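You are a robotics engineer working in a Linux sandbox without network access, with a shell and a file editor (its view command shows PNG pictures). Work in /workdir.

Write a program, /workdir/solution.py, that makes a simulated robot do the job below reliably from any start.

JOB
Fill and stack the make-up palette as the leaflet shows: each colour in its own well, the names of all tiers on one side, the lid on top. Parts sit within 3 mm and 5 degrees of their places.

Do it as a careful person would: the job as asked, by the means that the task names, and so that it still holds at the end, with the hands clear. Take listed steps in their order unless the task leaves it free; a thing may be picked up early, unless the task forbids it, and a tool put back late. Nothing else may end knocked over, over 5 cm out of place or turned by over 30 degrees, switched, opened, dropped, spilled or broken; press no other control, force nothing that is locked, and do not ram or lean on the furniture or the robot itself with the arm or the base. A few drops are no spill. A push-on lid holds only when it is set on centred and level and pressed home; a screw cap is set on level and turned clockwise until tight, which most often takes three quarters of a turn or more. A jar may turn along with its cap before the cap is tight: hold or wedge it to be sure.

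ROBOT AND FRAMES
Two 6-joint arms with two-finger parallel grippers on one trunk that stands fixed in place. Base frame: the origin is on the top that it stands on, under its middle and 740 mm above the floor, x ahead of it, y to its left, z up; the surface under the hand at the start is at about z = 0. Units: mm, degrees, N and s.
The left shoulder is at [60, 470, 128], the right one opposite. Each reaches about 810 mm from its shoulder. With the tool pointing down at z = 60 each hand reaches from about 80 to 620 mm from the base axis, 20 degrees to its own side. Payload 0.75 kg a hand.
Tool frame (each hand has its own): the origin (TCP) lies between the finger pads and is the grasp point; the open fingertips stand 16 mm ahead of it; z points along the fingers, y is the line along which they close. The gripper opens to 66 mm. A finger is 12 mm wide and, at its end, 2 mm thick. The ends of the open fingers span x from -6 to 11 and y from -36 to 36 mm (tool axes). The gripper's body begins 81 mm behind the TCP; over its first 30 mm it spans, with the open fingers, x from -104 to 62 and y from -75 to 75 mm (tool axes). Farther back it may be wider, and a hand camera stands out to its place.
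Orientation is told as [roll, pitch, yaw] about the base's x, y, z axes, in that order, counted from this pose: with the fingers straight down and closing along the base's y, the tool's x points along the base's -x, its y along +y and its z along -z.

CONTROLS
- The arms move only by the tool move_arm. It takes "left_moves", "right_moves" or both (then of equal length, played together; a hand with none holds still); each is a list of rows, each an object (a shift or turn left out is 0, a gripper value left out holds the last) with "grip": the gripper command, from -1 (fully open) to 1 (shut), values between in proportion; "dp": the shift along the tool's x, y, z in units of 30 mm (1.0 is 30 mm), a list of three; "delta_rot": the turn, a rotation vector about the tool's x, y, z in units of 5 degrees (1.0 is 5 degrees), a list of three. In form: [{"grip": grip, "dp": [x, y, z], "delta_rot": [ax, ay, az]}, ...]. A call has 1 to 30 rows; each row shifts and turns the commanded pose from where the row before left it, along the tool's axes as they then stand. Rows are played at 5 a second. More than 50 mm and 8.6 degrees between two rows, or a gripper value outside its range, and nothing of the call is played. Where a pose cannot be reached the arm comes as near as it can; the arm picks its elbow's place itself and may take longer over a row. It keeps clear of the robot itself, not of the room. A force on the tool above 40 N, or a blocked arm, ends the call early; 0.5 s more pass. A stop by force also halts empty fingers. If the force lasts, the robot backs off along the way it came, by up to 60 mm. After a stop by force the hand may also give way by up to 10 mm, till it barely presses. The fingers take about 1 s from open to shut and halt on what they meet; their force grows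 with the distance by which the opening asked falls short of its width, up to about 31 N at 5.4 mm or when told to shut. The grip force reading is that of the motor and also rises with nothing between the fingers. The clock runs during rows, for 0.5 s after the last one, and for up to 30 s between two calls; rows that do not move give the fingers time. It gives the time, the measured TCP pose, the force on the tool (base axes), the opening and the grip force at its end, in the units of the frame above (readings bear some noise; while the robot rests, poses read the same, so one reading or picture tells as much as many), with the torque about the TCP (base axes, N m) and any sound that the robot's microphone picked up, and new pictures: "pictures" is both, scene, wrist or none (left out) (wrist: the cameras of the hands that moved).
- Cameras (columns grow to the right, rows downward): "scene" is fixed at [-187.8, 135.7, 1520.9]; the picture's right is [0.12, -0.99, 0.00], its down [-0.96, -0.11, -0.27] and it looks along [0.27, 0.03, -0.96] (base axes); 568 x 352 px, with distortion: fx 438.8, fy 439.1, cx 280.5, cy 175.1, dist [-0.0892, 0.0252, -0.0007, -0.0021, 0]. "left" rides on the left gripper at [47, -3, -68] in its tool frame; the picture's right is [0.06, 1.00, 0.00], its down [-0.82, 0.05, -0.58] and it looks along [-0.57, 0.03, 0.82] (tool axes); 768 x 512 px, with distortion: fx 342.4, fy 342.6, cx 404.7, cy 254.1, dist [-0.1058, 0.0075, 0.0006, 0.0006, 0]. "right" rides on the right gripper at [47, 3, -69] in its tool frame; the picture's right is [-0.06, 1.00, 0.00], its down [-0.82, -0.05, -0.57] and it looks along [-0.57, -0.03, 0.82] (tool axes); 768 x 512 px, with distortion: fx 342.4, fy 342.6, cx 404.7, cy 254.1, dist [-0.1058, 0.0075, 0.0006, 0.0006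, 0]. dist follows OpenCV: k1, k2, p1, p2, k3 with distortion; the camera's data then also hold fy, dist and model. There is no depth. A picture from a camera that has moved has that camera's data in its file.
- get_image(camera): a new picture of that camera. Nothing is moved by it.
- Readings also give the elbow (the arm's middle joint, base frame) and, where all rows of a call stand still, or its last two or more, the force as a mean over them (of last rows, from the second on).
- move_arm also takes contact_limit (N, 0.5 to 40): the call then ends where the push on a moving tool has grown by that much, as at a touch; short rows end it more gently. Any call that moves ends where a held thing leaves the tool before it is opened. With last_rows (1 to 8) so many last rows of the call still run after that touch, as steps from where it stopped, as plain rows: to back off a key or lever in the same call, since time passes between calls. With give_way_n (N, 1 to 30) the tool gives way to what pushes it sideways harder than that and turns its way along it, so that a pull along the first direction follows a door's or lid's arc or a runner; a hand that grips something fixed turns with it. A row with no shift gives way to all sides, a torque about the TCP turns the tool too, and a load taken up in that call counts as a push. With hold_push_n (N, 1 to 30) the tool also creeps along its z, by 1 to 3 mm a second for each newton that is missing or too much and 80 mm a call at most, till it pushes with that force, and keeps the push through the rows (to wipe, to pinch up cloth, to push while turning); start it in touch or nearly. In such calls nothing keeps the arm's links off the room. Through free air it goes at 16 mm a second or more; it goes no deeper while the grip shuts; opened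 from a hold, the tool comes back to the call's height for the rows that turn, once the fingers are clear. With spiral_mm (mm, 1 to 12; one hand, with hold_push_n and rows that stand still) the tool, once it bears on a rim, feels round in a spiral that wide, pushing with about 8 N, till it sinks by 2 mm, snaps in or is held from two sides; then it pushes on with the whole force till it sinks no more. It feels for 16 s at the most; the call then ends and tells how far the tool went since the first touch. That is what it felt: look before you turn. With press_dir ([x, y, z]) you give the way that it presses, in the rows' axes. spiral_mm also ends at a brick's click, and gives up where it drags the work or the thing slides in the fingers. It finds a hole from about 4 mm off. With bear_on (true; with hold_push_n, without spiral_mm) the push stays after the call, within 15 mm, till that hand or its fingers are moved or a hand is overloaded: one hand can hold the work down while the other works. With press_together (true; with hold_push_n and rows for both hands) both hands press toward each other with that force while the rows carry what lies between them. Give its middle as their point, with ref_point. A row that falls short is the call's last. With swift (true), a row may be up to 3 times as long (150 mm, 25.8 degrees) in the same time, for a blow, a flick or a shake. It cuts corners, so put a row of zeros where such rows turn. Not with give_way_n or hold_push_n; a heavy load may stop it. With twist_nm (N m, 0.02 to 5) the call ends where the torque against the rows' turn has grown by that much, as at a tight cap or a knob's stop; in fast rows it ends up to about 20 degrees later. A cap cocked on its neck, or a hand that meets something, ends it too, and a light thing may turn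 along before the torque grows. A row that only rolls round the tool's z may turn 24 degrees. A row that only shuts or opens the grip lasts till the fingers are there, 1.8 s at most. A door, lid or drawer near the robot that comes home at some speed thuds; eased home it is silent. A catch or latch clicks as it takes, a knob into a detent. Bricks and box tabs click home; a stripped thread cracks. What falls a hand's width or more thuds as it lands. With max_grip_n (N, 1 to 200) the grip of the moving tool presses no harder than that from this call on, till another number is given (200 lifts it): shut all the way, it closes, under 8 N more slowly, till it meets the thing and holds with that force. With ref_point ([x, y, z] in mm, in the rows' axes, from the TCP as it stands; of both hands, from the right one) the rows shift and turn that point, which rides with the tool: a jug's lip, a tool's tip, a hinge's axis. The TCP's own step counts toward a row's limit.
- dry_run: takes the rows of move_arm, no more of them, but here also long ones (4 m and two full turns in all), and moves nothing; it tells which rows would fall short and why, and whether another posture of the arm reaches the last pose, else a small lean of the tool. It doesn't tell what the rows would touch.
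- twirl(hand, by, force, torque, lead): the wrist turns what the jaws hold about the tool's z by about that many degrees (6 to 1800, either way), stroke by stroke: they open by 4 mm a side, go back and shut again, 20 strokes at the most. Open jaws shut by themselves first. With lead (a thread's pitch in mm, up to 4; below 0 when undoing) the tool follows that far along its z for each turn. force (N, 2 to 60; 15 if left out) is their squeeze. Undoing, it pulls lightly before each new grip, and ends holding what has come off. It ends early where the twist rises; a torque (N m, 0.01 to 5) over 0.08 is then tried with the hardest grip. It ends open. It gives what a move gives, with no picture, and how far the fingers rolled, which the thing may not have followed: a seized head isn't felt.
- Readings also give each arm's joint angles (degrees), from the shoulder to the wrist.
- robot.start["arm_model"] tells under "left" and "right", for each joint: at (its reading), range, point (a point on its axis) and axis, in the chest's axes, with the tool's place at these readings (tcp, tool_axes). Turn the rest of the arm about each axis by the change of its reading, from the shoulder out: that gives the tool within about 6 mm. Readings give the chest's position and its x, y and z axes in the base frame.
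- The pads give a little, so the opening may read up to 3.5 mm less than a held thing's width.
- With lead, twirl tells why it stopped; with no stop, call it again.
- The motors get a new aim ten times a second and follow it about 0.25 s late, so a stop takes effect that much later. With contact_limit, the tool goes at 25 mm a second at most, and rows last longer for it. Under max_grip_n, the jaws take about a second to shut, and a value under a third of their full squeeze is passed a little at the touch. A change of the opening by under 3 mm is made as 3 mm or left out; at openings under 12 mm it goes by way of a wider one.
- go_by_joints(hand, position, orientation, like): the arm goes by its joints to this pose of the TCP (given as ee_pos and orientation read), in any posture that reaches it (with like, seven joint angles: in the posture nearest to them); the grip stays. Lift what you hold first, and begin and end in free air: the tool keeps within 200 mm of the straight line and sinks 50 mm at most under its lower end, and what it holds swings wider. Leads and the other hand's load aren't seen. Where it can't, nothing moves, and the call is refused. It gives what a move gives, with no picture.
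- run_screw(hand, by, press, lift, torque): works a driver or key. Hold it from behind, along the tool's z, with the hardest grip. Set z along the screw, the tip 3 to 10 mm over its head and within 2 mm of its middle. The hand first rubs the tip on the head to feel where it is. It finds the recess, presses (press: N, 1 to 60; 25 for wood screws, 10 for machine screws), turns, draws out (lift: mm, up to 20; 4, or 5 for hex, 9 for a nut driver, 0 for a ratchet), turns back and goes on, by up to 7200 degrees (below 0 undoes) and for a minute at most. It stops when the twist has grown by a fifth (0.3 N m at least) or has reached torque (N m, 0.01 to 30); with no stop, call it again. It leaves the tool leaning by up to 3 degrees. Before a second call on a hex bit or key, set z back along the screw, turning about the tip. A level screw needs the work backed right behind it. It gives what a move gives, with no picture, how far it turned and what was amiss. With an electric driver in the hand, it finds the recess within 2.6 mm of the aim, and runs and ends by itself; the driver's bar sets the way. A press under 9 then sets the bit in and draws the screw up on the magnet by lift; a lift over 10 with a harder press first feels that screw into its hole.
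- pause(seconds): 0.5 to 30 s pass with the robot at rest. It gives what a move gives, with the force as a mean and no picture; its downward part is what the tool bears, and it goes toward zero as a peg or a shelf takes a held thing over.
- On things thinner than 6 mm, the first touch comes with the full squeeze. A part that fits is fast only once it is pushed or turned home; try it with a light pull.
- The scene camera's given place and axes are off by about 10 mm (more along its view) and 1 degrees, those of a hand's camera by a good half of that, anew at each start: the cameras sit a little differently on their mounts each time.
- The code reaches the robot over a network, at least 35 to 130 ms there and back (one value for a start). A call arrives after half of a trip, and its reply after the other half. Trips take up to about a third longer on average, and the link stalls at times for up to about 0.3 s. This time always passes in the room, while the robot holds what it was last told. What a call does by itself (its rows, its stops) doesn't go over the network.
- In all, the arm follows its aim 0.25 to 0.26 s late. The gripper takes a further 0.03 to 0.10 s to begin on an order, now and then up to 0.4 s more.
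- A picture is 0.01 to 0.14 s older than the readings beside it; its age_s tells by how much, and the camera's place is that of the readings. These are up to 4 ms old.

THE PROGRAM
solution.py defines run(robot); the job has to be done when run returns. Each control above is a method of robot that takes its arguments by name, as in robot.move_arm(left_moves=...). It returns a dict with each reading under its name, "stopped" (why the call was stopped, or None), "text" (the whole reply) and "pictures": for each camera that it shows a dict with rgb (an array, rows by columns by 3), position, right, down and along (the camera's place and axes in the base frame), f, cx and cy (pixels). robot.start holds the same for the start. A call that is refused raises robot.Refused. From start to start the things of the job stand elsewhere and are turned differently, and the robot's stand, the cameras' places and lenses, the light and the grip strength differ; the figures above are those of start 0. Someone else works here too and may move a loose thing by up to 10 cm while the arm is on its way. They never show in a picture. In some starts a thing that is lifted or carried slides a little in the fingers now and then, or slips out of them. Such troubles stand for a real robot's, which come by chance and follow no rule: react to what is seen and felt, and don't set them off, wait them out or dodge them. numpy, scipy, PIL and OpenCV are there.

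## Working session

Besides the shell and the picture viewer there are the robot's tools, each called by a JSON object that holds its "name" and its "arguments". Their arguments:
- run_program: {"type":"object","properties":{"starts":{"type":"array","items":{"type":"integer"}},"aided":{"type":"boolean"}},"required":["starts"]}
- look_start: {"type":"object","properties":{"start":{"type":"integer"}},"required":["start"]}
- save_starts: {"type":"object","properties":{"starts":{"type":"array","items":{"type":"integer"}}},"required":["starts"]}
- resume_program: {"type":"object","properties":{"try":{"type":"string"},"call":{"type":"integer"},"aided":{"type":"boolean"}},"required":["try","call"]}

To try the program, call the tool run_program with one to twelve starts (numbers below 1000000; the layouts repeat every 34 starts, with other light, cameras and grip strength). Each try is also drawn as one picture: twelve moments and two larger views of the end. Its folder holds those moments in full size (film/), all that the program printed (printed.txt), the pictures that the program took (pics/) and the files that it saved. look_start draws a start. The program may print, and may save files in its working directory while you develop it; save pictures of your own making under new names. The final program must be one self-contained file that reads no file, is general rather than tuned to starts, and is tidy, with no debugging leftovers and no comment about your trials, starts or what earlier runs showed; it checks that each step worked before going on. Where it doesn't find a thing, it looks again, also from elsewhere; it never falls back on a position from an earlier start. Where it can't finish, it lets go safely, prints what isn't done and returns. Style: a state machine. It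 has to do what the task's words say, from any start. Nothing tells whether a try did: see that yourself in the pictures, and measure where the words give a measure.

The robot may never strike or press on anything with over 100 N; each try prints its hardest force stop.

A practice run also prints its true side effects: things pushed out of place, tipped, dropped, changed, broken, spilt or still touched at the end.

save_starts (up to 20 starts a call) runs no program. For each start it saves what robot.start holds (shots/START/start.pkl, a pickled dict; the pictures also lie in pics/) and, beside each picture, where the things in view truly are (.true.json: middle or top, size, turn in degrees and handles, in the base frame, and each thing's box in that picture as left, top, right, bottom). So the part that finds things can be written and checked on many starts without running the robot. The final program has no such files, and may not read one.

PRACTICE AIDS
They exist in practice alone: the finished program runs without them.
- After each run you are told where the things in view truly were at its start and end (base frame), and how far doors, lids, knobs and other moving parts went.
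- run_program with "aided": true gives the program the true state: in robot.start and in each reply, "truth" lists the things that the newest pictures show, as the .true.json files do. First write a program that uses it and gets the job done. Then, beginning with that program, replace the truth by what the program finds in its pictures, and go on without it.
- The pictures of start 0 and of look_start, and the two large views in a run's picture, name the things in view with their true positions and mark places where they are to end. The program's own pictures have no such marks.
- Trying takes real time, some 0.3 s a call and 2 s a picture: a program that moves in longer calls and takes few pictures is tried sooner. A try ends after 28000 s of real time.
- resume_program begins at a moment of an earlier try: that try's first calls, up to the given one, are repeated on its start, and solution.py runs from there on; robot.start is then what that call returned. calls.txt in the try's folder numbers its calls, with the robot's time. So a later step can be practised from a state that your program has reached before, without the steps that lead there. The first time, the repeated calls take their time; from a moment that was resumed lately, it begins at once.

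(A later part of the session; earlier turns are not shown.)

```bash
cd /workdir && wc -l src/*.py && cat mk.sh && cat src/a_head.py src/b_geom.py src/c_parts.py src/d_view.py
```

```text
   14 src/a_head.py
  128 src/b_geom.py
   85 src/c_parts.py
  117 src/d_view.py
  147 src/e_edges.py
  152 src/f_find.py
  108 src/g_calib.py
  119 src/h_arm.py
  162 src/i_table.py
  117 src/j_plan.py
  355 src/z_job.py
 1504 total
#!/bin/bash
# mk.sh [experiment file]  -> solution.py with the dev harness; mk.sh final -> tidy program
cd /workdir
if [ "$1" = final ]; then cat src/*.py | grep -v '^ *log(' > solution.py
elif [ -n "$1" ]; then cat src/*.py "$@" exp/devtail.py > solution.py
else cat src/*.py exp/devtail.py > solution.py; fi
python -m py_compile solution.py
"""Fill and stack the make-up palette with two arms and their wrist cameras.

Lengths are in mm and angles in degrees. A pose is a 4x4 matrix. A part's own frame has its
origin in the middle of its underside, z up and x along its length; a tier's name is on its -y side.
"""
import itertools
from collections import Counter
from contextlib import suppress
from dataclasses import dataclass

import cv2
import numpy as np
from scipy.spatial.transform import Rotation


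# ---------------------------------------------------------------------------------------- geometry

def rot(axis, angle):
    """The pose that turns by angle about axis 0, 1 or 2."""
    c, s = np.cos(np.radians(angle)), np.sin(np.radians(angle))
    i, j = (axis + 1) % 3, (axis + 2) % 3
    pose = np.eye(4)
    pose[i, i], pose[i, j], pose[j, i], pose[j, j] = c, -s, s, c
    return pose


def shift(x=0.0, y=0.0, z=0.0):
    pose = np.eye(4)
    pose[:3, 3] = x, y, z
    return pose


def level(x, y, z, yaw):
    return shift(x, y, z) @ rot(2, yaw)


def nudge(change):
    """The pose of a shift (three numbers) and a rotation vector (three numbers)."""
    pose = shift(*change[:3])
    pose[:3, :3] = cv2.Rodrigues(np.radians(np.asarray(change[3:], float)))[0]
    return pose


def inv(pose):
    return np.linalg.inv(pose)


def carry(pose, points):
    return np.asarray(points, float) @ pose[:3, :3].T + pose[:3, 3]


def turn_of(pose):
    return Rotation.from_matrix(pose[:3, :3]).as_rotvec(degrees=True)


def yaw_of(pose):
    return np.degrees(np.arctan2(pose[1, 0], pose[0, 0]))


def tilt_of(pose):
    return np.degrees(np.arccos(min(abs(pose[2, 2]), 1.0)))


def wrap(angle, period=360.0):
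    return (angle + period / 2) % period - period / 2


def length(vectors):
    return np.linalg.norm(vectors, axis=-1)


def apart(pose, other):
    """The level distance between two poses."""
    return length(pose[:2, 3] - other[:2, 3])


def solve(residuals, x, spread, rounds=6, width=1.0):
    """Robust least squares; spread tells how far each unknown may be expected to lie from zero."""
    x, spread = np.array(x, float), np.asarray(spread, float)
    for _ in range(rounds):
        r = residuals(x)
        slopes = np.array([(residuals(x + d) - r) / 1e-3 for d in np.eye(len(x)) * 1e-3])
        weighted = slopes / (1 + (r / width) ** 2)
        step = np.linalg.solve(weighted @ slopes.T + np.diag(spread ** -2), weighted @ r + x / spread ** 2)
        x -= step
        if np.abs(step).max() < 0.005:
            break
    return x


# -------------------------------------------------------------------------------------- kinematics

SIDE = {"left": 1, "right": -1}
UPPER_ARM, FOREARM, HAND = (60.0, 0.0, 300.0), 300.0, 199.7
TIP = 16.0                                      # the fingertips stand this far ahead of the TCP
FULL_OPENING = 66.0
POINTING_DOWN = np.diag([-1.0, 1.0, -1.0, 1.0])


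def shoulder(hand):
    return np.array([60.0, 470.0 * SIDE[hand], 128.1])


def forward(hand, joints):
    """The tool's pose for the joints: heading, shoulder, elbow, roll, pitch and spin."""
    return (shift(*shoulder(hand)) @ rot(2, joints[0]) @ rot(1, joints[1]) @ shift(*UPPER_ARM)
            @ rot(1, joints[2]) @ shift(z=FOREARM)
            @ rot(2, joints[3]) @ rot(1, joints[4]) @ rot(2, joints[5]) @ shift(z=HAND))


def inverse(hand, tool):
    """The joints for a tool pose; a pose out of reach gives an elbow that is all but stretched."""
    wrist = tool[:3, 3] - HAND * tool[:3, 2] - shoulder(hand)
    upper = length(UPPER_ARM)
    reach = min(length(wrist), upper + FOREARM - 0.5)
    crank = np.arctan2(UPPER_ARM[0], UPPER_ARM[2])
    bend = np.arccos(np.clip((reach ** 2 - upper ** 2 - FOREARM ** 2) / (2 * upper * FOREARM), -1, 1))
    lift = np.arccos(np.clip((reach ** 2 + upper ** 2 - FOREARM ** 2) / (2 * upper * reach), -1, 1))
    arm = np.degrees([np.arctan2(wrist[1], wrist[0]),
                      np.arctan2(length(wrist[:2]), wrist[2]) - lift - crank, bend + crank])
    rest = (rot(2, arm[0]) @ rot(1, arm[1] + arm[2])).T @ tool
    return np.r_[arm, np.degrees([np.arctan2(rest[1, 2], rest[0, 2]), np.arccos(np.clip(rest[2, 2], -1, 1)),
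                                  np.arctan2(rest[2, 1], -rest[2, 0])])]


def tool_pose(position, yaw, pitch=0.0, roll=0.0):
    """A tool pointing down, then leaning by pitch about its closing line and by roll across it."""
    return level(*position, yaw) @ rot(1, pitch) @ rot(0, roll) @ POINTING_DOWN


def read_tool(reply, hand):
    pose = shift(*reply[hand + "_ee_pos"])
    pose[:3, :3] = Rotation.from_euler("xyz", reply[hand + "_orientation"], degrees=True).as_matrix()
    return pose @ POINTING_DOWN


def read_camera(picture):
    pose = shift(*picture["position"])
    axes = np.transpose([picture["right"], picture["down"], picture["along"]])
    pose[:3, :3] = Rotation.from_matrix(axes).as_matrix()
    return pose


# ------------------------------------------------------------------------------------------- parts

def ring(a, b, radius, z, centre=0.0, step=4.0):
    """Points round a rounded rectangle of half sizes a and b, with their outward normals."""
    points, normals = [], []
    for k in range(4):
        along, out = (b, a) if k % 2 == 0 else (a, b)
        quarter = rot(2, 90 * k)
        for t in np.linspace(-1, 1, 2 * int(np.ceil((along - radius) / step)) + 1)[1::2]:
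            points.append(carry(quarter, [out, t * (along - radius), z]))
            normals.append(quarter[:3, 0])
        for t in np.linspace(0, 90, 2 * int(1.6 * radius / step) + 1)[1::2]:
            normals.append((quarter @ rot(2, t))[:3, 0])
            points.append(carry(quarter, [out - radius, along - radius, z]) + radius * normals[-1])
    return np.array(points) + [centre, 0, 0], np.array(normals)


@dataclass(frozen=True)
class Shape:
    size: tuple                 # length, width, height
    face: tuple                 # length and width of the coloured top face
    step: int                   # the turn from one way of gripping it to the next
    symmetry: int               # the turn after which it is right in its place again
    force: float                # how hard it is gripped, in N
    wells: tuple = ()           # middles of its wells along x
    well: tuple = ()            # half length, half width and corner radius of a well's mouth

    def outline(self, margin=0.0, z=0.0):
        a, b = np.array(self.size[:2]) / 2 + margin
        return ring(a, b, b if self is ROUND else max(margin, 1.0), z)[0]


ROUND = Shape((27.0, 27.0, 11.0), (24.8, 24.8), 15, 15, 12.0)
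BLUSH = Shape((48.0, 30.0, 11.0), (46.0, 28.0), 90, 180, 12.0)
APPLICATOR = Shape((77.6, 10.8, 11.4), (44.8, 10.8), 180, 180, 12.0)
BASE = Shape((200.0, 54.0, 21.0), (194.0, 48.0), 180, 180, 20.0, (-60.0, 0.0, 60.0), (24.5, 15.5, 1.5))
EYES = Shape((200.0, 54.0, 21.0), (194.0, 48.0), 180, 360, 20.0, (-73.0, -36.5, 0.0, 36.5, 73.0), (14.0, 14.0, 14.0))
TOOLS = Shape((200.0, 54.0, 21.0), (194.0, 48.0), 180, 360, 20.0, (-47.0, 47.0), (40.6, 6.6, 1.5))
LID = Shape((200.0, 54.0, 17.0), (200.0, 54.0), 180, 180, 20.0)
PANS, SLABS = (ROUND, BLUSH), (BASE, EYES, TOOLS, LID)
SHOULDER = 16.0                                 # height of a tier's ledge and of its wells' floors
DEPTH = 5.0                                     # depth of a well
CHAMFER = 0.8
GRIP_HEIGHT = 9.0                               # how far above its underside a part is gripped
RAISED = 3.0                                    # a part higher than this lies on another

# The parts in the leaflet's order; a tier's wells are filled from the left, facing its name.
# Colours are logarithms relative to the table: brightness, red over green, green over blue.
# The glossy parts range from one colour in the shade to another in glare.
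PALETTE = {
    "base": (BASE, ((-1.5, -0.16, -0.37), (-0.4, -0.17, -0.35))),
    "pink blush": (BLUSH, (0.14, 0.25, -0.44)),
    "beige blush": (BLUSH, (0.13, 0.01, -0.10)),
    "orange blush": (BLUSH, (-0.17, 0.46, 0.00)),
    "pink tier": (EYES, ((-0.2, 0.13, -0.26), (0.3, -0.02, -0.27))),
    "cream pan": (ROUND, (0.35, -0.15, -0.18)),
    "yellow pan": (ROUND, (-0.13, 0.01, 0.81)),
    "orange pan": (ROUND, (-0.28, 0.42, 0.44)),
    "red pan": (ROUND, (-0.61, 0.98, -0.42)),
    "brown pan": (ROUND, (-0.68, 0.17, -0.09)),
    "teal tier": (EYES, ((-0.25, -0.49, -0.29), (0.2, -0.41, -0.29))),
    "silver pan": (ROUND, ((0.05, -0.17, -0.33), (0.2, -0.17, -0.33))),
    "green pan": (ROUND, (-0.35, -0.78, 0.26)),
    "blue pan": (ROUND, (-0.26, -0.66, -0.89)),
    "purple pan": (ROUND, (-0.21, 0.35, -1.04)),
    "black pan": (ROUND, (-0.93, -0.16, -0.34)),
    "white tier": (TOOLS, ((0.2, -0.14, -0.24), (0.5, -0.2, -0.29))),
    "first applicator": (APPLICATOR, ((-1.15, -0.14, -0.33), (-0.25, -0.11, -0.28))),
    "second applicator": (APPLICATOR, ((-1.15, -0.14, -0.33), (-0.25, -0.11, -0.28))),
    "lid": (LID, ((-0.4, 0.28, -0.85), (0.13, 0.0, -0.53))),
}
SPONGE = (0.07, 0.26, -0.41)                    # the colour of an applicator's tips


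def shape_of(name):
    return PALETTE[name][0]


def place_of(name):
    """The tier that a part goes on, and the part's pose on it."""
    before = list(PALETTE)[:list(PALETTE).index(name)]
    tier = [other for other in before if shape_of(other) in SLABS][-1]
    along = 0.0 if shape_of(name) in SLABS else shape_of(tier).wells[len(before) - before.index(tier) - 1]
    return tier, shift(along, 0, SHOULDER)

# ---------------------------------------------------------------------------------------- pictures

# The outline of the +y finger as the hand's camera sees it, with the gripper shut (tool frame).
FINGER_EDGE = np.array([[18.1, 22.3, -32.1], [8.7, 0.25, 16.6], [-1.3, -0.15, 15.65], [-18.75, 4.75, -32.1]])
TO_TINT = np.float32([[1 / 3, 1, 0], [1 / 3, -1, 1], [1 / 3, 0, -1]])
CLIPPED = 249


def sample(image, pixels):
    """An image's values at pixels of any array shape."""
    count = pixels.size // 2
    flat = np.zeros((count // 256 + 1, 256, 2), np.float32)
    flat.reshape(-1, 2)[:count] = np.clip(pixels.reshape(-1, 2), -50, 2000)
    values = cv2.remap(image, flat, None, cv2.INTER_LINEAR).reshape((-1,) + image.shape[2:])
    return values[:count].reshape(pixels.shape[:-1] + image.shape[2:])


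def wood_in(rgb):
    """The logarithms of the table's red, green and blue in a picture."""
    logs = np.log(rgb + 4)
    tint, clipped = logs @ TO_TINT, rgb.max(2) > CLIPPED
    wood = np.all((tint > (4.2, -0.1, 0.22)) & (tint < (5.6, 0.4, 0.6)), 2) & (clipped | (tint[..., 1] > 0.08))
    if np.mean(wood & ~clipped) < 0.02:
        return np.float32([5.3, 5.08, 4.72])
    return np.median((logs - logs[..., 2:])[wood & ~clipped], 0) + np.median(logs[wood, 2])


class View:
    """A picture of a hand's camera, with the joints as they were read."""

    def __init__(self, arm, reply):
        picture = reply["pictures"][arm.hand]
        self.arm, self.opening = arm, reply[arm.hand + "_width"]
        self.joints = inverse(arm.hand, read_tool(reply, arm.hand))
        self.focal = np.array([picture["f"], picture["fy"]])
        self.centre, self.bend = np.array([picture["cx"], picture["cy"]]), np.array(picture["dist"])
        self.rgb = cv2.GaussianBlur(picture["rgb"].astype(np.float32), (0, 0), 0.7)
        self.wood = wood_in(self.rgb[::4, ::4])
        self.update()

    def update(self):
        """Takes over the arm's present calibration."""
        self.tool = self.arm.true_pose(self.joints)
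        self.camera = self.tool @ self.arm.mount
        self.free = self._beside_fingers()

    def pixels(self, seen):
        """Where points given in the camera's frame lie in the picture."""
        x = seen[..., :2] / np.maximum(seen[..., 2:], 1.0)
        r2 = np.minimum((x * x).sum(-1, keepdims=True), 3.5)
        k1, k2, p1, p2 = self.bend[:4]
        skew = 2 * x * (x @ [p2, p1])[..., None] + r2 * [p2, p1]
        return (x * (1 + k1 * r2 + k2 * r2 * r2) + skew) * self.focal + self.centre

    def project(self, points):
        return self.pixels(carry(inv(self.camera), points))

    def rays(self, pixels):
        """The directions of pixels in the camera's frame."""
        rays = np.ones(np.shape(pixels)[:-1] + (3,))
        rays[..., :2] = (pixels - self.centre) / self.focal
        for _ in range(12):
            rays[..., :2] += 1.2 * (pixels - self.pixels(rays)) / self.focal
        return rays

    def on_plane(self, pixels, z):
        rays = self.rays(pixels) @ self.camera[:3, :3].T
        return self.camera[:3, 3] + rays * (z - self.camera[2, 3]) / np.minimum(rays[..., 2:], -0.05)

    def shows(self, pixels, screens=()):
        """Which pixels are hidden neither by the gripper nor by screens, the shapes and poses of parts."""
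        free = self.free.copy() if screens else self.free
        for shape, pose in screens:
            corners = self.project(carry(pose, np.vstack([shape.outline(1.0), shape.outline(1.0, shape.size[2] + 0.5)])))
            cv2.fillConvexPoly(free, cv2.convexHull(np.int32(corners)), 0)
        return sample(free, pixels) > 0.99

    def colours(self, points, screens=()):
        """The colours of those points that are in sight."""
        pixels = self.project(points)
        return sample(self.rgb, pixels[self.shows(pixels, screens)])

    def tint(self, rgb, expected):
        """Colours relative to the table; clipped channels are filled in as the expected tint would have them."""
        logs, like = np.log(rgb + 4) - self.wood, np.float32(expected) @ np.linalg.inv(TO_TINT)
        clipped = rgb > CLIPPED
        light = np.maximum((logs - like).max(-1), np.where(clipped.all(-1), 0, -9))
        return np.where(clipped, like + light[..., None], logs) @ TO_TINT

    def gap(self, rgb, colour):
        """How unlike a part's colour these are; 1 is about as far as light and shade take them."""
        shade, glare = np.float32(colour).reshape(-1, 3)[[0, -1]]
        leeway = np.float32([0.4, 0.08, 0.11]) + np.float32([0, 0.17, 0.17]) * np.abs(shade + glare) / 2
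        gap, span = (self.tint(rgb, glare) - shade) / leeway, (glare - shade) / leeway
        return length(gap - np.clip(gap @ span / (span @ span + 1e-6), 0, 1)[..., None] * span)

    def is_wood(self, rgb):
        return np.all(np.abs(self.tint(rgb, (0, 0, 0)) - (-0.12, 0.015, 0.01)) < (0.53, 0.075, 0.13), -1) & (rgb[..., 2] < CLIPPED)

    def finger_edges(self):
        return [(FINGER_EDGE + [0, self.opening / 2, 0]) * [1, side, 1] for side in (-1, 1)]

    def _beside_fingers(self):
        """1 where the picture shows the room, 0 where it shows the gripper."""
        free = np.ones(self.rgb.shape[:2], np.float32)
        for side, (root, tip, heel, foot) in zip((-1, 1), self.finger_edges()):
            hump = np.array([28.5, side * (self.opening / 2 + 14), -41.0])
            corners = [hump + [0, side * 30, 0], hump, root, tip, heel, foot + 0.5 * (foot - heel)]
            line = np.concatenate([np.linspace(a, b, 6) for a, b in zip(corners, corners[1:])])
            line = self.pixels(carry(inv(self.arm.mount), line))
            rim = self.centre[0] + side * 600
            outline = np.int32(np.round([[rim, line[0, 1]], *line, [line[-1, 0], 900], [rim, 900]]))
            cv2.fillPoly(free, [outline], 0)
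            cv2.polylines(free, [outline], True, 0, 7)
        free[:2], free[-2:], free[:, :2], free[:, -2:] = 0, 0, 0, 0
        return free
```

```bash
cd /workdir && cat src/e_edges.py src/f_find.py
```

```text
# ------------------------------------------------------------------------------------------- edges

def image_normals(view, points, tangents):
    pixels = view.project(points)
    along = view.project(points + 0.1 * tangents) - pixels
    return pixels, along[:, ::-1] * [-1, 1] / np.maximum(length(along), 1e-9)[:, None]


def edge_profiles(view, pixels, normals, reach):
    """The colour gradient across edges: offsets in pixels, gradients, and where they are in sight."""
    offsets = np.arange(-reach - 0.5, reach + 0.6, 0.5)
    line = pixels[:, None] + offsets[:, None] * normals[:, None]
    sideways = normals[:, None, ::-1] * [-1, 1]
    colours = sum(sample(view.rgb, line + k * sideways) for k in (-1.5, 0, 1.5)) / 3
    gradients = (colours[:, 2:] - colours[:, :-2]) / np.sqrt(colours.mean((1, 2), keepdims=True) + 20)
    return offsets[1:-1], gradients, view.shows(line[:, 1:-1])


def peaks_of(offsets, strength):
    """Marks the local maxima of profiles and gives their places between the samples."""
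    before, here, after = strength[:, :-2], strength[:, 1:-1], strength[:, 2:]
    places = offsets[1:-1] + 0.25 * (after - before) / np.maximum(2 * here - before - after, 1e-6)
    return np.where((here > before) & (here >= after), here, 0.0), places


def fit_face(views, shape, pose, reach, spread):
    """Fits the border of a pan's top, within reach; spread is the doubt in the six ways of nudge.

    The first edge from the inside, by hue or by brightness too, is the colour's or else the metal rim's.
    Gives the pose and the share of the whole border that was found where the pose has it."""
    a, b = np.array(shape.face) / 2
    points, outward = ring(a, b, b if shape is ROUND else 1.0, 0, step=2.0)
    top, total = pose @ shift(z=shape.size[2]), len(points) * len(views)
    tangents = np.cross([0, 0, 1], outward) @ top[:3, :3].T

    def fitted(brightness, rim):
        found = []
        for view, pixels, normals, offsets, gradients, shown in profiles:
            strength, places = peaks_of(offsets, length(gradients - (1 - brightness) * gradients.mean(2, keepdims=True)))
            strength *= shown[:, 1:-1]
            clear = strength > np.maximum(0.15, 0.35 * strength.max(1, keepdims=True))
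            edges = pixels + places[np.arange(len(points)), clear.argmax(1)][:, None] * normals
            good = clear.any(1) & view.shows(pixels)
            found.append((view, (points + rim * outward)[good], edges[good], normals[good]))

        def misfit(x):
            return np.concatenate([((view.project(carry(top @ nudge(x), border)) - edges) * normals).sum(1) / 0.5
                                   for view, border, edges, normals in found])

        x = solve(misfit, change, spread, width=1.5)
        errors = misfit(x)
        cost = np.log1p((errors / 1.5) ** 2).sum() + total - len(errors) + ((x / spread) ** 2).sum()
        return cost, x, (np.abs(errors) < 2).sum() / total

    change = np.zeros(6)
    for window in (reach, reach / 2 + 0.5, 1.5):
        profiles = []
        for view in views:
            scale = view.focal[0] / length(top[:3, 3] - view.camera[:3, 3])
            pixels, normals = image_normals(view, carry(top @ nudge(change), points), tangents)
            profiles.append((view, pixels, normals, *edge_profiles(view, pixels, normals, np.ceil(window * scale + 1.5))))
        fits = [fitted(brightness, rim) for brightness in (1.0, 0.15) for rim in (0.0, shape.size[1] / 2 - b)]
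        _, change, share = min(fits, key=lambda fit: fit[0])
    return top @ nudge(change) @ shift(z=-shape.size[2]), share


def slab_edges(shape, eye, filled):
    """The edges of a tier or the lid that can be seen from eye: points and outward normals."""
    def seen(edge, least=-9.0, most=9.0):
        points, normals = edge
        lean = ((eye - points) * normals).sum(1) / (eye[2] - points[:, 2])
        return [array[(least < lean) & (lean < most)] for array in edge]

    (a, b), top = np.array(shape.face) / 2, shape.size[2]
    ledge = ring(shape.size[0] / 2, shape.size[1] / 2, 3.0, SHOULDER)
    edges = [seen(ledge, least=-0.85 if shape.wells else -9.0),
             seen(ring(shape.size[0] / 2, shape.size[1] / 2, 3.0, 0.3, step=6.0), least=0.15)]
    if shape.wells:
        edges += [seen(ring(a, b, 2.0, SHOULDER), least=0.3), seen(ring(a, b, 2.0, top - CHAMFER), least=-1.0),
                  ring(a - CHAMFER, b - CHAMFER, 2.0, top, step=6.0)]
    for centre in set(shape.wells) - set(filled):
        edges += [seen(ring(*shape.well, top - CHAMFER, centre), most=1.0),
                  seen(ring(*shape.well, SHOULDER + 0.3, centre), most=-0.3),
                  ring(*np.array(shape.well) + CHAMFER, top, centre, step=6.0)]
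    return [np.vstack(arrays) for arrays in zip(*edges)]


def applicator_edges(eye):
    """The outline of an applicator's handle and of its two tips as seen from eye."""
    def outline(a, b, radius):
        points, normals = ring(a, b, radius, middle, step=1.5)
        lean = ((eye - points) * normals).sum(1, keepdims=True) / (eye[2] - middle)
        rounding = radius * ((normals - lean * [0, 0, 1]) / np.hypot(1, lean) - normals)
        return points + rounding - np.sign(lean) * [0, 0, middle - radius], normals, lean[:, 0]

    middle = APPLICATOR.size[2] / 2
    handle, outward, lean = outline(*np.array(APPLICATOR.face) / 2, 2.3)
    tips, around, _ = outline(APPLICATOR.size[0] / 2, 5.2, 3.3)
    clear, beyond = (np.abs(outward[:, 0]) < 0.5) | (lean < -0.1), np.abs(tips[:, 0]) > 27
    return np.vstack([handle[clear], tips[beyond]]), np.vstack([outward[clear], around[beyond]])


def best_step(slopes, offsets, profiles, window):
    """The level shift and turn, within a window, that lays the edges on the strongest gradients."""
    grid = np.linspace(-window, window, 2 * int(np.ceil(window / 0.5)) + 1)
    steps = np.array([(x, y, 0, 0, 0, turn * 0.7) for x in grid for y in grid for turn in grid])
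    smooth = cv2.GaussianBlur(profiles, (7, 1), 1.2)
    places = np.clip(np.rint((steps @ slopes.T - offsets[0]) * 2), 0, len(offsets) - 1).astype(int)
    return steps[smooth[np.arange(len(slopes)), places].sum(1).argmax()]


def fit_edges(views, shape, pose, reach, spread, filled=(), screens=()):
    """Fits a tier, the lid or an applicator to the edges in pictures, as fit_face does a pan.

    filled are the wells in use, and screens are the shapes and poses of parts in front.
    Gives the pose and the share that was found of the edges in sight, or of the crosswise ones if less."""
    change, spread = np.zeros(6), np.array(spread, float)
    for window in (reach, 1.0):
        slopes, profiles, crosswise = [], [], []
        now = pose @ nudge(change)
        for view in views:
            eye = carry(inv(now), view.camera[:3, 3])
            points, outward = applicator_edges(eye) if shape is APPLICATOR else slab_edges(shape, eye, filled)
            pixels, normals = image_normals(view, carry(now, points), np.cross([0, 0, 1], outward) @ now[:3, :3].T)
            use = view.shows(pixels, screens)
            slopes.append(np.transpose([((view.project(carry(now @ nudge(d), points)) - pixels) * normals).sum(1)[use] * 10
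                                        for d in np.eye(6) / 10]))
            offsets, gradients, shown = edge_profiles(view, pixels[use], normals[use], np.ceil(window * 6))
            profiles.append(np.sqrt(np.minimum(length(gradients), 2.0) * shown + 0.03))
            crosswise.extend(np.abs(outward[use, 0]) > 0.7)
        slopes, profiles = np.vstack(slopes), np.vstack(profiles).astype(np.float32)
        if len(slopes) < 30 or sum(crosswise) < 4:
            return pose, 0.0
        few = slice(None, None, len(slopes) // 400 + 1)
        step = best_step(slopes[few], offsets, profiles[few], window)
        strength, places = peaks_of(offsets, profiles)
        weight = np.maximum(strength - 0.35, 0)
        for blur in (1.5, 1.0, 0.8, 0.7, 0.7, 0.7):
            gaps = places - (slopes @ step)[:, None]
            pull = weight * np.exp(-0.5 * (gaps / blur) ** 2)
            trust = pull.sum(1) / (pull.sum(1) + 0.15)
            gap = (pull * gaps).sum(1) / (pull.sum(1) + 1e-9)
            information = (slopes.T * trust) @ slopes / 4 + np.diag(spread ** -2)
            step += np.linalg.solve(information, slopes.T @ (trust * gap) / 4 - (change + step) / spread ** 2)
        change += step
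    return pose @ nudge(change), min(trust.mean(), trust[crosswise].mean())

# ----------------------------------------------------------------------------------- finding parts

LEGIBLE = 0.035                                 # lettering that is surely a name


def plain_patches(view):
    """The small plain patches of a picture: the pixels of their borders, and their colours."""
    root = np.sqrt(view.rgb + 8)
    slope = np.sqrt((cv2.Sobel(root, -1, 1, 0) ** 2 + cv2.Sobel(root, -1, 0, 1) ** 2).sum(2)) / 8
    for limit in (0.1, 0.16, 0.28, 0.5):
        plain = cv2.morphologyEx(np.uint8((slope < limit) & (view.free > 0)), cv2.MORPH_OPEN, np.ones((3, 3)))
        count, labels, boxes, _ = cv2.connectedComponentsWithStats(plain, connectivity=4)
        for label in range(1, count):
            left, top, wide, high, area = boxes[label]
            if 60 < area < 40000:
                window = np.s_[max(top - 4, 0):top + high + 4, max(left - 4, 0):left + wide + 4]
                patch = np.uint8(labels[window] == label)
                grown = cv2.dilate(patch, cv2.getStructuringElement(cv2.MORPH_ELLIPSE, (5, 5)))
                border = max(cv2.findContours(grown, cv2.RETR_EXTERNAL, cv2.CHAIN_APPROX_NONE)[0], key=len)[:, 0]
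                border = border + np.array([window[1].start, window[0].start], float)
                if view.shows(border).mean() > 0.9:
                    yield border, np.median(view.rgb[window][patch > 0], 0)


def pan_within(view, border):
    """The shape of a pan whose top has this border in the picture, and its pose; or two Nones."""
    eye, height = view.camera[:3, 3], ROUND.size[2]
    points = view.on_plane(border, height)
    if length(points - eye).max() > min(560.0, 3.0 * eye[2]):
        return None, None
    flat = np.float32(points[:, :2])
    middle, (long, short), yaw = cv2.minAreaRect(flat)
    if long < short:
        long, short, yaw = short, long, yaw + 90
    fill = cv2.contourArea(flat) / max(long * short, 1.0)
    if long < 1.25 * short and 0.72 < fill < 0.87:
        shape = ROUND
    elif 1.35 * short < long < 2.0 * short and fill > 0.85:
        shape = BLUSH
    else:
        return None, None
    top = eye + (np.r_[middle, height] - eye) * shape.face[0] / long
    return shape, level(*top - [0, 0, height], yaw)


@dataclass
class Pan:
    """A pan in a picture; gaps tells how unlike each part's colour it is."""
    view: View
    shape: Shape
    pose: np.ndarray
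    gaps: dict

    def names(self):
        """What it may be, the likeliest first."""
        names = sorted((name for name in PALETTE if shape_of(name) is self.shape), key=self.gaps.get)
        return [name for name in names if self.gaps[name] < min(1.4, self.gaps[names[0]] + 0.35)]

    def on_table(self):
        """Its pose, moved along the line of sight till it lies on the table."""
        height = self.shape.size[2]
        top = self.view.on_plane(self.view.project(carry(self.pose, [0, 0, height])), height)
        return level(*top[:2], 0, yaw_of(self.pose))

    def among_wood(self):
        around = carry(self.on_table(), self.shape.outline(16.0))
        return self.view.is_wood(self.view.colours(around)).sum() >= 0.3 * len(around)


def gaps_of(view, rgb):
    return {name: float(view.gap(rgb, colour)) for name, (_, colour) in PALETTE.items()}


def pans_in(view, highest=0.0):
    """The pans in a picture that lie no higher than highest, as their size tells."""
    eye, pans = view.camera[:3, 3], []
    for border, rgb in plain_patches(view):
        shape, pose = pan_within(view, border)
        if shape and -0.3 * eye[2] < pose[2, 3] < highest + 0.2 * eye[2]:
            pan = Pan(view, shape, pose, gaps_of(view, rgb))
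            if pan.names() and all(apart(other.on_table(), pan.on_table()) > 8 for other in pans):
                pan.pose, share = fit_face([view], shape, pose, 2.5, (3, 3, 10, 3, 3, 5))
                if share > 0.75:
                    pans.append(pan)
    return pans


def lettering(view, pose):
    """How strong the fine pattern is where a tier would have its name; 0 if that is out of sight."""
    along, up = np.meshgrid(np.arange(-24, 24, 0.5), np.arange(5.5, 11, 1.0))
    pixels = view.project(carry(pose, np.stack([along, np.full_like(along, -BASE.size[1] / 2), up], -1)))
    grey = np.log(sample(view.rgb, pixels).mean(2) + 20)
    return np.median((np.abs(grey - cv2.blur(grey, (13, 1))) * view.shows(pixels)).mean(0))


class Map:
    """What several pictures show on a level plane, cell by cell."""

    CELL = 3.0

    def __init__(self, views, z, low=(-90.0, -640.0), high=(780.0, 780.0)):
        self.low = np.array(low)
        xs, ys = (np.arange(a, b, self.CELL) for a, b in zip(low, high))
        self.points = np.stack(np.broadcast_arrays(xs[None], ys[:, None], z), -1)
        self.layers = []
        for view in views:
            slant = (view.camera[2, 3] - z) / length(self.points - view.camera[:3, 3])
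            near = slant > 0.35
            pixels = view.project(self.points[near])
            shown = view.shows(pixels)
            near[near] = shown
            self.layers.append((view, near, slant[near] ** 2, sample(view.rgb, pixels[shown])))

    def votes(self, test):
        """From -1 where no picture passes the test to 1 where all do; 0 where none shows the cell."""
        votes, weights = np.zeros((2, *self.points.shape[:2]), np.float32)
        for view, cells, weight, rgb in self.layers:
            votes[cells] += np.where(test(view, rgb), weight, -weight)
            weights[cells] += weight
        return votes / (weights + 0.02)

    def coloured(self, colour):
        return self.votes(lambda view, rgb: (view.gap(rgb, colour) < 1.3) & ~view.is_wood(rgb))

    def places(self, name, count):
        """The best few places for a slab or an applicator: (score, x, y, yaw)."""
        own, wood = self.coloured(PALETTE[name][1]), self.votes(View.is_wood)
        if shape_of(name) is APPLICATOR:
            return self._match([(own, (0, 0), (20, 4.6), 0.3), (self.coloured(SPONGE), (28, 99), (38, 4.6), 0.4),
                                (own, (42, 9), (48, 15), -0.15), (wood, (42, 9), (48, 15), 0.15)], 51, 5.0, count)
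        return self._match([(own, (0, 0), (99, 26), 0.5),
                            (own, (103, 30), (112, 39), -0.25), (wood, (103, 30), (112, 39), 0.25)], 120, 3.0, count)

    def _match(self, frames, reach, step, count):
        """frames are votes, the inner and outer half sizes of the area in which they count, and a weight."""
        grid = np.meshgrid(*[np.arange(-reach, reach + 1, self.CELL)] * 2)
        best, yaws = np.full((2, *self.points.shape[:2]), -1.0)
        for yaw in np.arange(0, 180, step):
            along, across = np.abs(np.einsum("ij,jkl->ikl", rot(2, -yaw)[:2, :2], grid))
            score = 0
            for votes, inner, outer, weight in frames:
                kernel = np.float32((along < outer[0]) & (across < outer[1]) & ~((along < inner[0]) & (across < inner[1])))
                score = score + cv2.filter2D(votes, -1, kernel * weight / kernel.sum(), borderType=cv2.BORDER_CONSTANT)
            yaws[score > best] = yaw
            best = np.maximum(best, score)
        found = []
        for _ in range(count):
            cell = np.unravel_index(best.argmax(), best.shape)
            found.append((best[cell], *self.points[cell][:2], yaws[cell]))
            best[length(self.points - self.points[cell]) < reach / 3] = -1
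        return found
```

```bash
cd /workdir && cat src/g_calib.py src/h_arm.py
```

```text
# ------------------------------------------------------------------------------------- calibration

class Build:
    """How an arm truly stands: the errors of its joint readings, its camera's mount and its foot."""

    SPREAD = np.array([1.0, 0.5, 0.5, 2.5, 2.5, 2.5,  5.0, 5.0, 6.0, 0.5, 0.5, 0.5,  4.0, 4.0, 1.5, 0.4, 0.4])

    def __init__(self, hand, start):
        self.hand = hand
        self.drawn_mount = inv(read_tool(start, hand)) @ read_camera(start["pictures"][hand])
        self.drawn_mount[:3, 3] = 47.0, -3.0 * SIDE[hand], -68.0
        self.adopt(np.zeros(len(self.SPREAD)))

    def adopt(self, errors):
        self.errors = np.array(errors)
        self.mount = self.mount_with(errors[6:12])
        self.foot = shift(*shoulder(self.hand)) @ nudge([*errors[12:], 0]) @ shift(*-shoulder(self.hand))

    def mount_with(self, change):
        return shift(*change[:3]) @ self.drawn_mount @ nudge([0, 0, 0, *change[3:]])

    def true_pose(self, joints):
        return self.foot @ forward(self.hand, joints + self.errors[:6])

    def joints_for(self, tool):
        return inverse(self.hand, inv(self.foot) @ tool) - self.errors[:6]


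class FingerOutline:
    """The edges of the fingers in a picture; they tell how the camera sits on the hand."""

    def __init__(self, view):
        points, tangents = [], []
        for side, edge in zip((-1, 1), view.finger_edges()):
            shares = np.linspace(0.3, 0.93, 10), np.linspace(0.2, 0.8, 6), np.linspace(0.07, 0.9, 10)
            for a, b, share in zip(edge, edge[1:], shares):
                points.append(a + share[:, None] * (b - a))
                tangents.append(np.tile(side * (b - a) / length(b - a), (len(share), 1)))
        self.view, self.points = view, np.vstack(points)
        _, self.normals = image_normals(view, carry(view.tool, self.points), np.vstack(tangents) @ view.tool[:3, :3].T)
        self.change = self._search()
        for reach in (6, 3, 3):
            pixels = self._pixels(self.change)
            offsets, gradients, _ = edge_profiles(view, pixels, self.normals, reach)
            strength, places = peaks_of(offsets, gradients.mean(2))
            self.found = strength.max(1) > 0.4
            self.edges = pixels + places[np.arange(len(pixels)), strength.argmax(1)][:, None] * self.normals
            self.change = solve(lambda x: self.misfit(x) / 0.4, self.change, Build.SPREAD[6:12], width=2)
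        self.quality = np.exp(-self.misfit(self.change) ** 2).sum() / len(self.points)

    def _pixels(self, change):
        return self.view.pixels(carry(inv(self.view.arm.mount_with(change)), self.points))

    def _search(self):
        bright = cv2.GaussianBlur(np.log(self.view.rgb.max(2) + 10), (0, 0), 1.5)
        shifts = np.array(list(itertools.product(np.arange(-16, 16.1), np.arange(-14, 14.1), np.arange(-21, 21.1, 1.5))))
        pixels = self.view.pixels(carry(inv(self.view.arm.drawn_mount), self.points[::2] - shifts[:, None]))
        step = sample(bright, pixels + 3 * self.normals[::2]) - sample(bright, pixels - 3 * self.normals[::2])
        return np.r_[shifts[np.minimum(step, 0.5).sum(1).argmax()], 0, 0, 0]

    def misfit(self, change):
        return ((self._pixels(change) - self.edges) * self.normals).sum(1)[self.found]


def calibrate(arms, views):
    """Fits both arms' errors so that all pictures agree on where the pans lie; tells whether they do."""
    fingers = []
    for arm in arms:
        outlines = [FingerOutline(view) for view in [view for view in views if view.arm is arm][:4]]
        fingers.append(max(outlines, key=lambda outline: outline.quality))
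        arm.adopt(np.r_[arm.errors[:6], fingers[-1].change, arm.errors[12:]])
    for view in views:
        view.update()
    sightings = [(k, pan.names()[0], carry(pan.on_table(), [0, 0, ROUND.size[2]]))
                 for k, view in enumerate(views) for pan in pans_in(view) if pan.among_wood()]
    names = sorted({name for _, name, _ in sightings})
    if len(names) < 4:
        return False
    places = []
    for name in names:
        points = np.array([point for _, other, point in sightings if other == name])
        places.append(points[np.minimum(length(points - points[:, None]), 40).sum(1).argmin()])
    in_view = [k for k, _, _ in sightings]
    of_pan = [names.index(name) for _, name, _ in sightings]
    pixels = np.array([views[k].project(point) for k, _, point in sightings])
    size = len(Build.SPREAD)

    def misfit(x):
        for k, arm in enumerate(arms):
            arm.adopt(x[k * size:(k + 1) * size])
        cameras = inv(np.array([view.arm.true_pose(view.joints) @ view.arm.mount for view in views]))[in_view]
        points = (np.array(places) + x[2 * size:].reshape(-1, 2) @ np.eye(3)[:2])[of_pan]
        return views[0].pixels(np.einsum("nij,nj->ni", cameras[:, :3, :3], points) + cameras[:, :3, 3]) - pixels

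    def residuals(x):
        pans = misfit(x).ravel() / 0.5
        return np.concatenate([pans, *(outline.misfit(arm.errors[6:12]) for arm, outline in zip(arms, fingers))])

    x = np.concatenate([arm.errors for arm in arms] + [np.zeros(2 * len(names))])
    for width in (40, 12, 4, 2):
        x = solve(residuals, x, np.r_[Build.SPREAD, Build.SPREAD, [100] * 2 * len(names)], rounds=3, width=width)
    errors = length(misfit(x))
    for view in views:
        view.update()
    log('  calibration', [(np.percentile(errors[[views[k].arm is arm for k in in_view]], [50, 90]), round(f.quality, 2), arm.errors) for arm, f in zip(arms, fingers)])
    return all(sum(views[k].arm is arm and error < 1.5 for k, error in zip(in_view, errors)) >= 20 for arm in arms)


# -------------------------------------------------------------------------------------------- arms

JOINT_RANGE = np.array([(-165, 165), (-95, 68), (17, 168), (-120, 120), (14, 123), (-168, 168)], float)


class Blocked(Exception):
    """A move ended early."""


def in_range(joints):
    """The least distance of any joint from the end of its range."""
    return min((joints - JOINT_RANGE[:, 0]).min(), (JOINT_RANGE[:, 1] - joints).min())


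def friction(joints, pull):
    """By how much the commands have to lead the joints; pull is 1 to move one forward, -1 backward."""
    reach = carry(rot(1, joints[1]) @ shift(*UPPER_ARM) @ rot(1, joints[2]), [0, 0, FOREARM])[0]
    sag = np.array([0.0, 0.22 - 0.00335 * reach, -0.3, 0.0, -0.04, 0.0])
    return sag + pull * np.array([0.18, 0.22 + 0.00205 * reach, 0.48, 0.2, 0.29, 0.22])


def berths(hand):
    """The arm's foot and the pole, each with the distance at which a tier can be turned beside it."""
    return (shoulder(hand)[:2], 225.0), (np.zeros(2), 175.0)


def between(hand, start, end, step=40.0):
    """Tool poses from start to end. The wrist goes straight, but round the arm's foot and the pole."""
    def heading(points):
        return np.degrees(np.arctan2(*(points - shoulder(hand)[:2]).T[::-1]))

    def describe(pose):
        yaw, pitch, roll = Rotation.from_matrix((pose @ POINTING_DOWN)[:3, :3]).as_euler("ZYX", degrees=True)
        wrist = carry(pose, [0, 0, -HAND])[:2]
        return np.r_[wrist, pose[2, 3], wrap(yaw - heading(wrist)), pitch, roll]

    dense = np.linspace(describe(start), describe(end), 201)
    yaws, pitches = np.radians([dense[:, 3] + heading(dense[:, :2]), dense[:, 4]])
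    to_tool = -HAND * np.transpose(np.sin(pitches) * [np.cos(yaws), np.sin(yaws)])
    for offset in (0, to_tool):
        for centre, radius in berths(hand):
            out = dense[:, :2] + offset - centre
            least = np.linspace(*np.minimum(length(out[[0, -1]]), radius), len(out))
            dense[:, :2] += out * np.maximum(least / length(out) - 1, 0)[:, None]
    dense[:, 3] += np.unwrap(heading(dense[:, :2]), period=360)
    change = np.diff(dense, axis=0)
    effort = np.r_[0, np.cumsum(np.maximum(length(change[:, :3]) / step, length(change[:, 3:]) / 7.5) + 1e-9)]
    marks = np.linspace(0, effort[-1], int(np.ceil(effort[-1])) + 1)[1:]
    poses = [tool_pose(row[:3], *row[3:]) for row in np.transpose([np.interp(marks, effort, c) for c in dense.T])]
    return [shift(*HAND * pose[:2, 2]) @ pose for pose in poses]


class Arm(Build):
    """One arm. Its methods take true tool poses; aim is the pose last commanded, as the robot reads it."""

    def __init__(self, robot, hand):
        super().__init__(hand, robot.start)
        self.robot, self.reply = robot, robot.start
        self.aim, self.pull = read_tool(self.reply, hand), np.zeros(6)

    @property
    def joints(self):
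        return inverse(self.hand, read_tool(self.reply, self.hand))

    @property
    def tool(self):
        return self.true_pose(self.joints)

    @property
    def opening(self):
        return self.reply[self.hand + "_width"]

    def anchor(self):
        """Makes the commanded pose known again by commanding the pose that the arm is in."""
        self.aim = read_tool(self.reply, self.hand)
        self.reply = self.robot.go_by_joints(hand=self.hand, position=self.reply[self.hand + "_ee_pos"],
                                             orientation=self.reply[self.hand + "_orientation"])

    def _play(self, rows, picture=False, **options):
        for first in range(0, len(rows), 30):
            last = first + 30 >= len(rows)
            self.reply = self.robot.move_arm(**{self.hand + "_moves": rows[first:first + 30]}, **options,
                                             pictures="wrist" if picture and last else "none")
            if self.reply["stopped"]:
                self.aim, self.pull = read_tool(self.reply, self.hand), np.zeros(6)
                raise Blocked(self.reply["stopped"])
        return View(self, self.reply) if picture else None

    def _rows_to(self, command):
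        """Rows that take the commanded pose to these joints."""
        start = inverse(self.hand, self.aim)
        change = inv(self.aim) @ forward(self.hand, command)
        count = int(max(length(change[:3, 3]) / 48, length(turn_of(change)) / 8.3)) + 1
        rows = []
        for joints in np.linspace(start, command, count + 1)[1:]:
            change, self.aim = inv(self.aim) @ forward(self.hand, joints), forward(self.hand, joints)
            rows.append({"dp": (change[:3, 3] / 30).tolist(), "delta_rot": (turn_of(change) / 5).tolist()})
        return rows

    def go(self, *poses, step=40.0, picture=False, opening=None, **options):
        """Moves through the poses, leading each joint by its friction, and comes to rest; with picture, gives a View."""
        rows, joints = [], self.joints
        surplus = np.clip(inverse(self.hand, self.aim) - joints - friction(joints, self.pull), -0.6, 0.6)
        for start, end in zip((self.tool, *poses), poses):
            for pose in between(self.hand, start, end, step):
                before, joints = joints, self.joints_for(pose)
                self.pull = np.clip(self.pull + 5 * (joints - before), -1, 1)
                rows += self._rows_to(joints + friction(joints, self.pull) + surplus)
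        if opening is not None:
            rows[0]["grip"] = 1 - 2 * opening / FULL_OPENING
        return self._play(rows + [{}] * 3, picture, **options)

    def grip(self, opening, force=200, picture=False):
        return self._play([{"grip": 1 - 2 * opening / FULL_OPENING}, {}], picture, max_grip_n=force)

    def rise(self, *heights, **options):
        """Goes straight up or down, through these heights above where it is."""
        return self.go(*(shift(z=height) @ self.tool for height in heights), **options)
```

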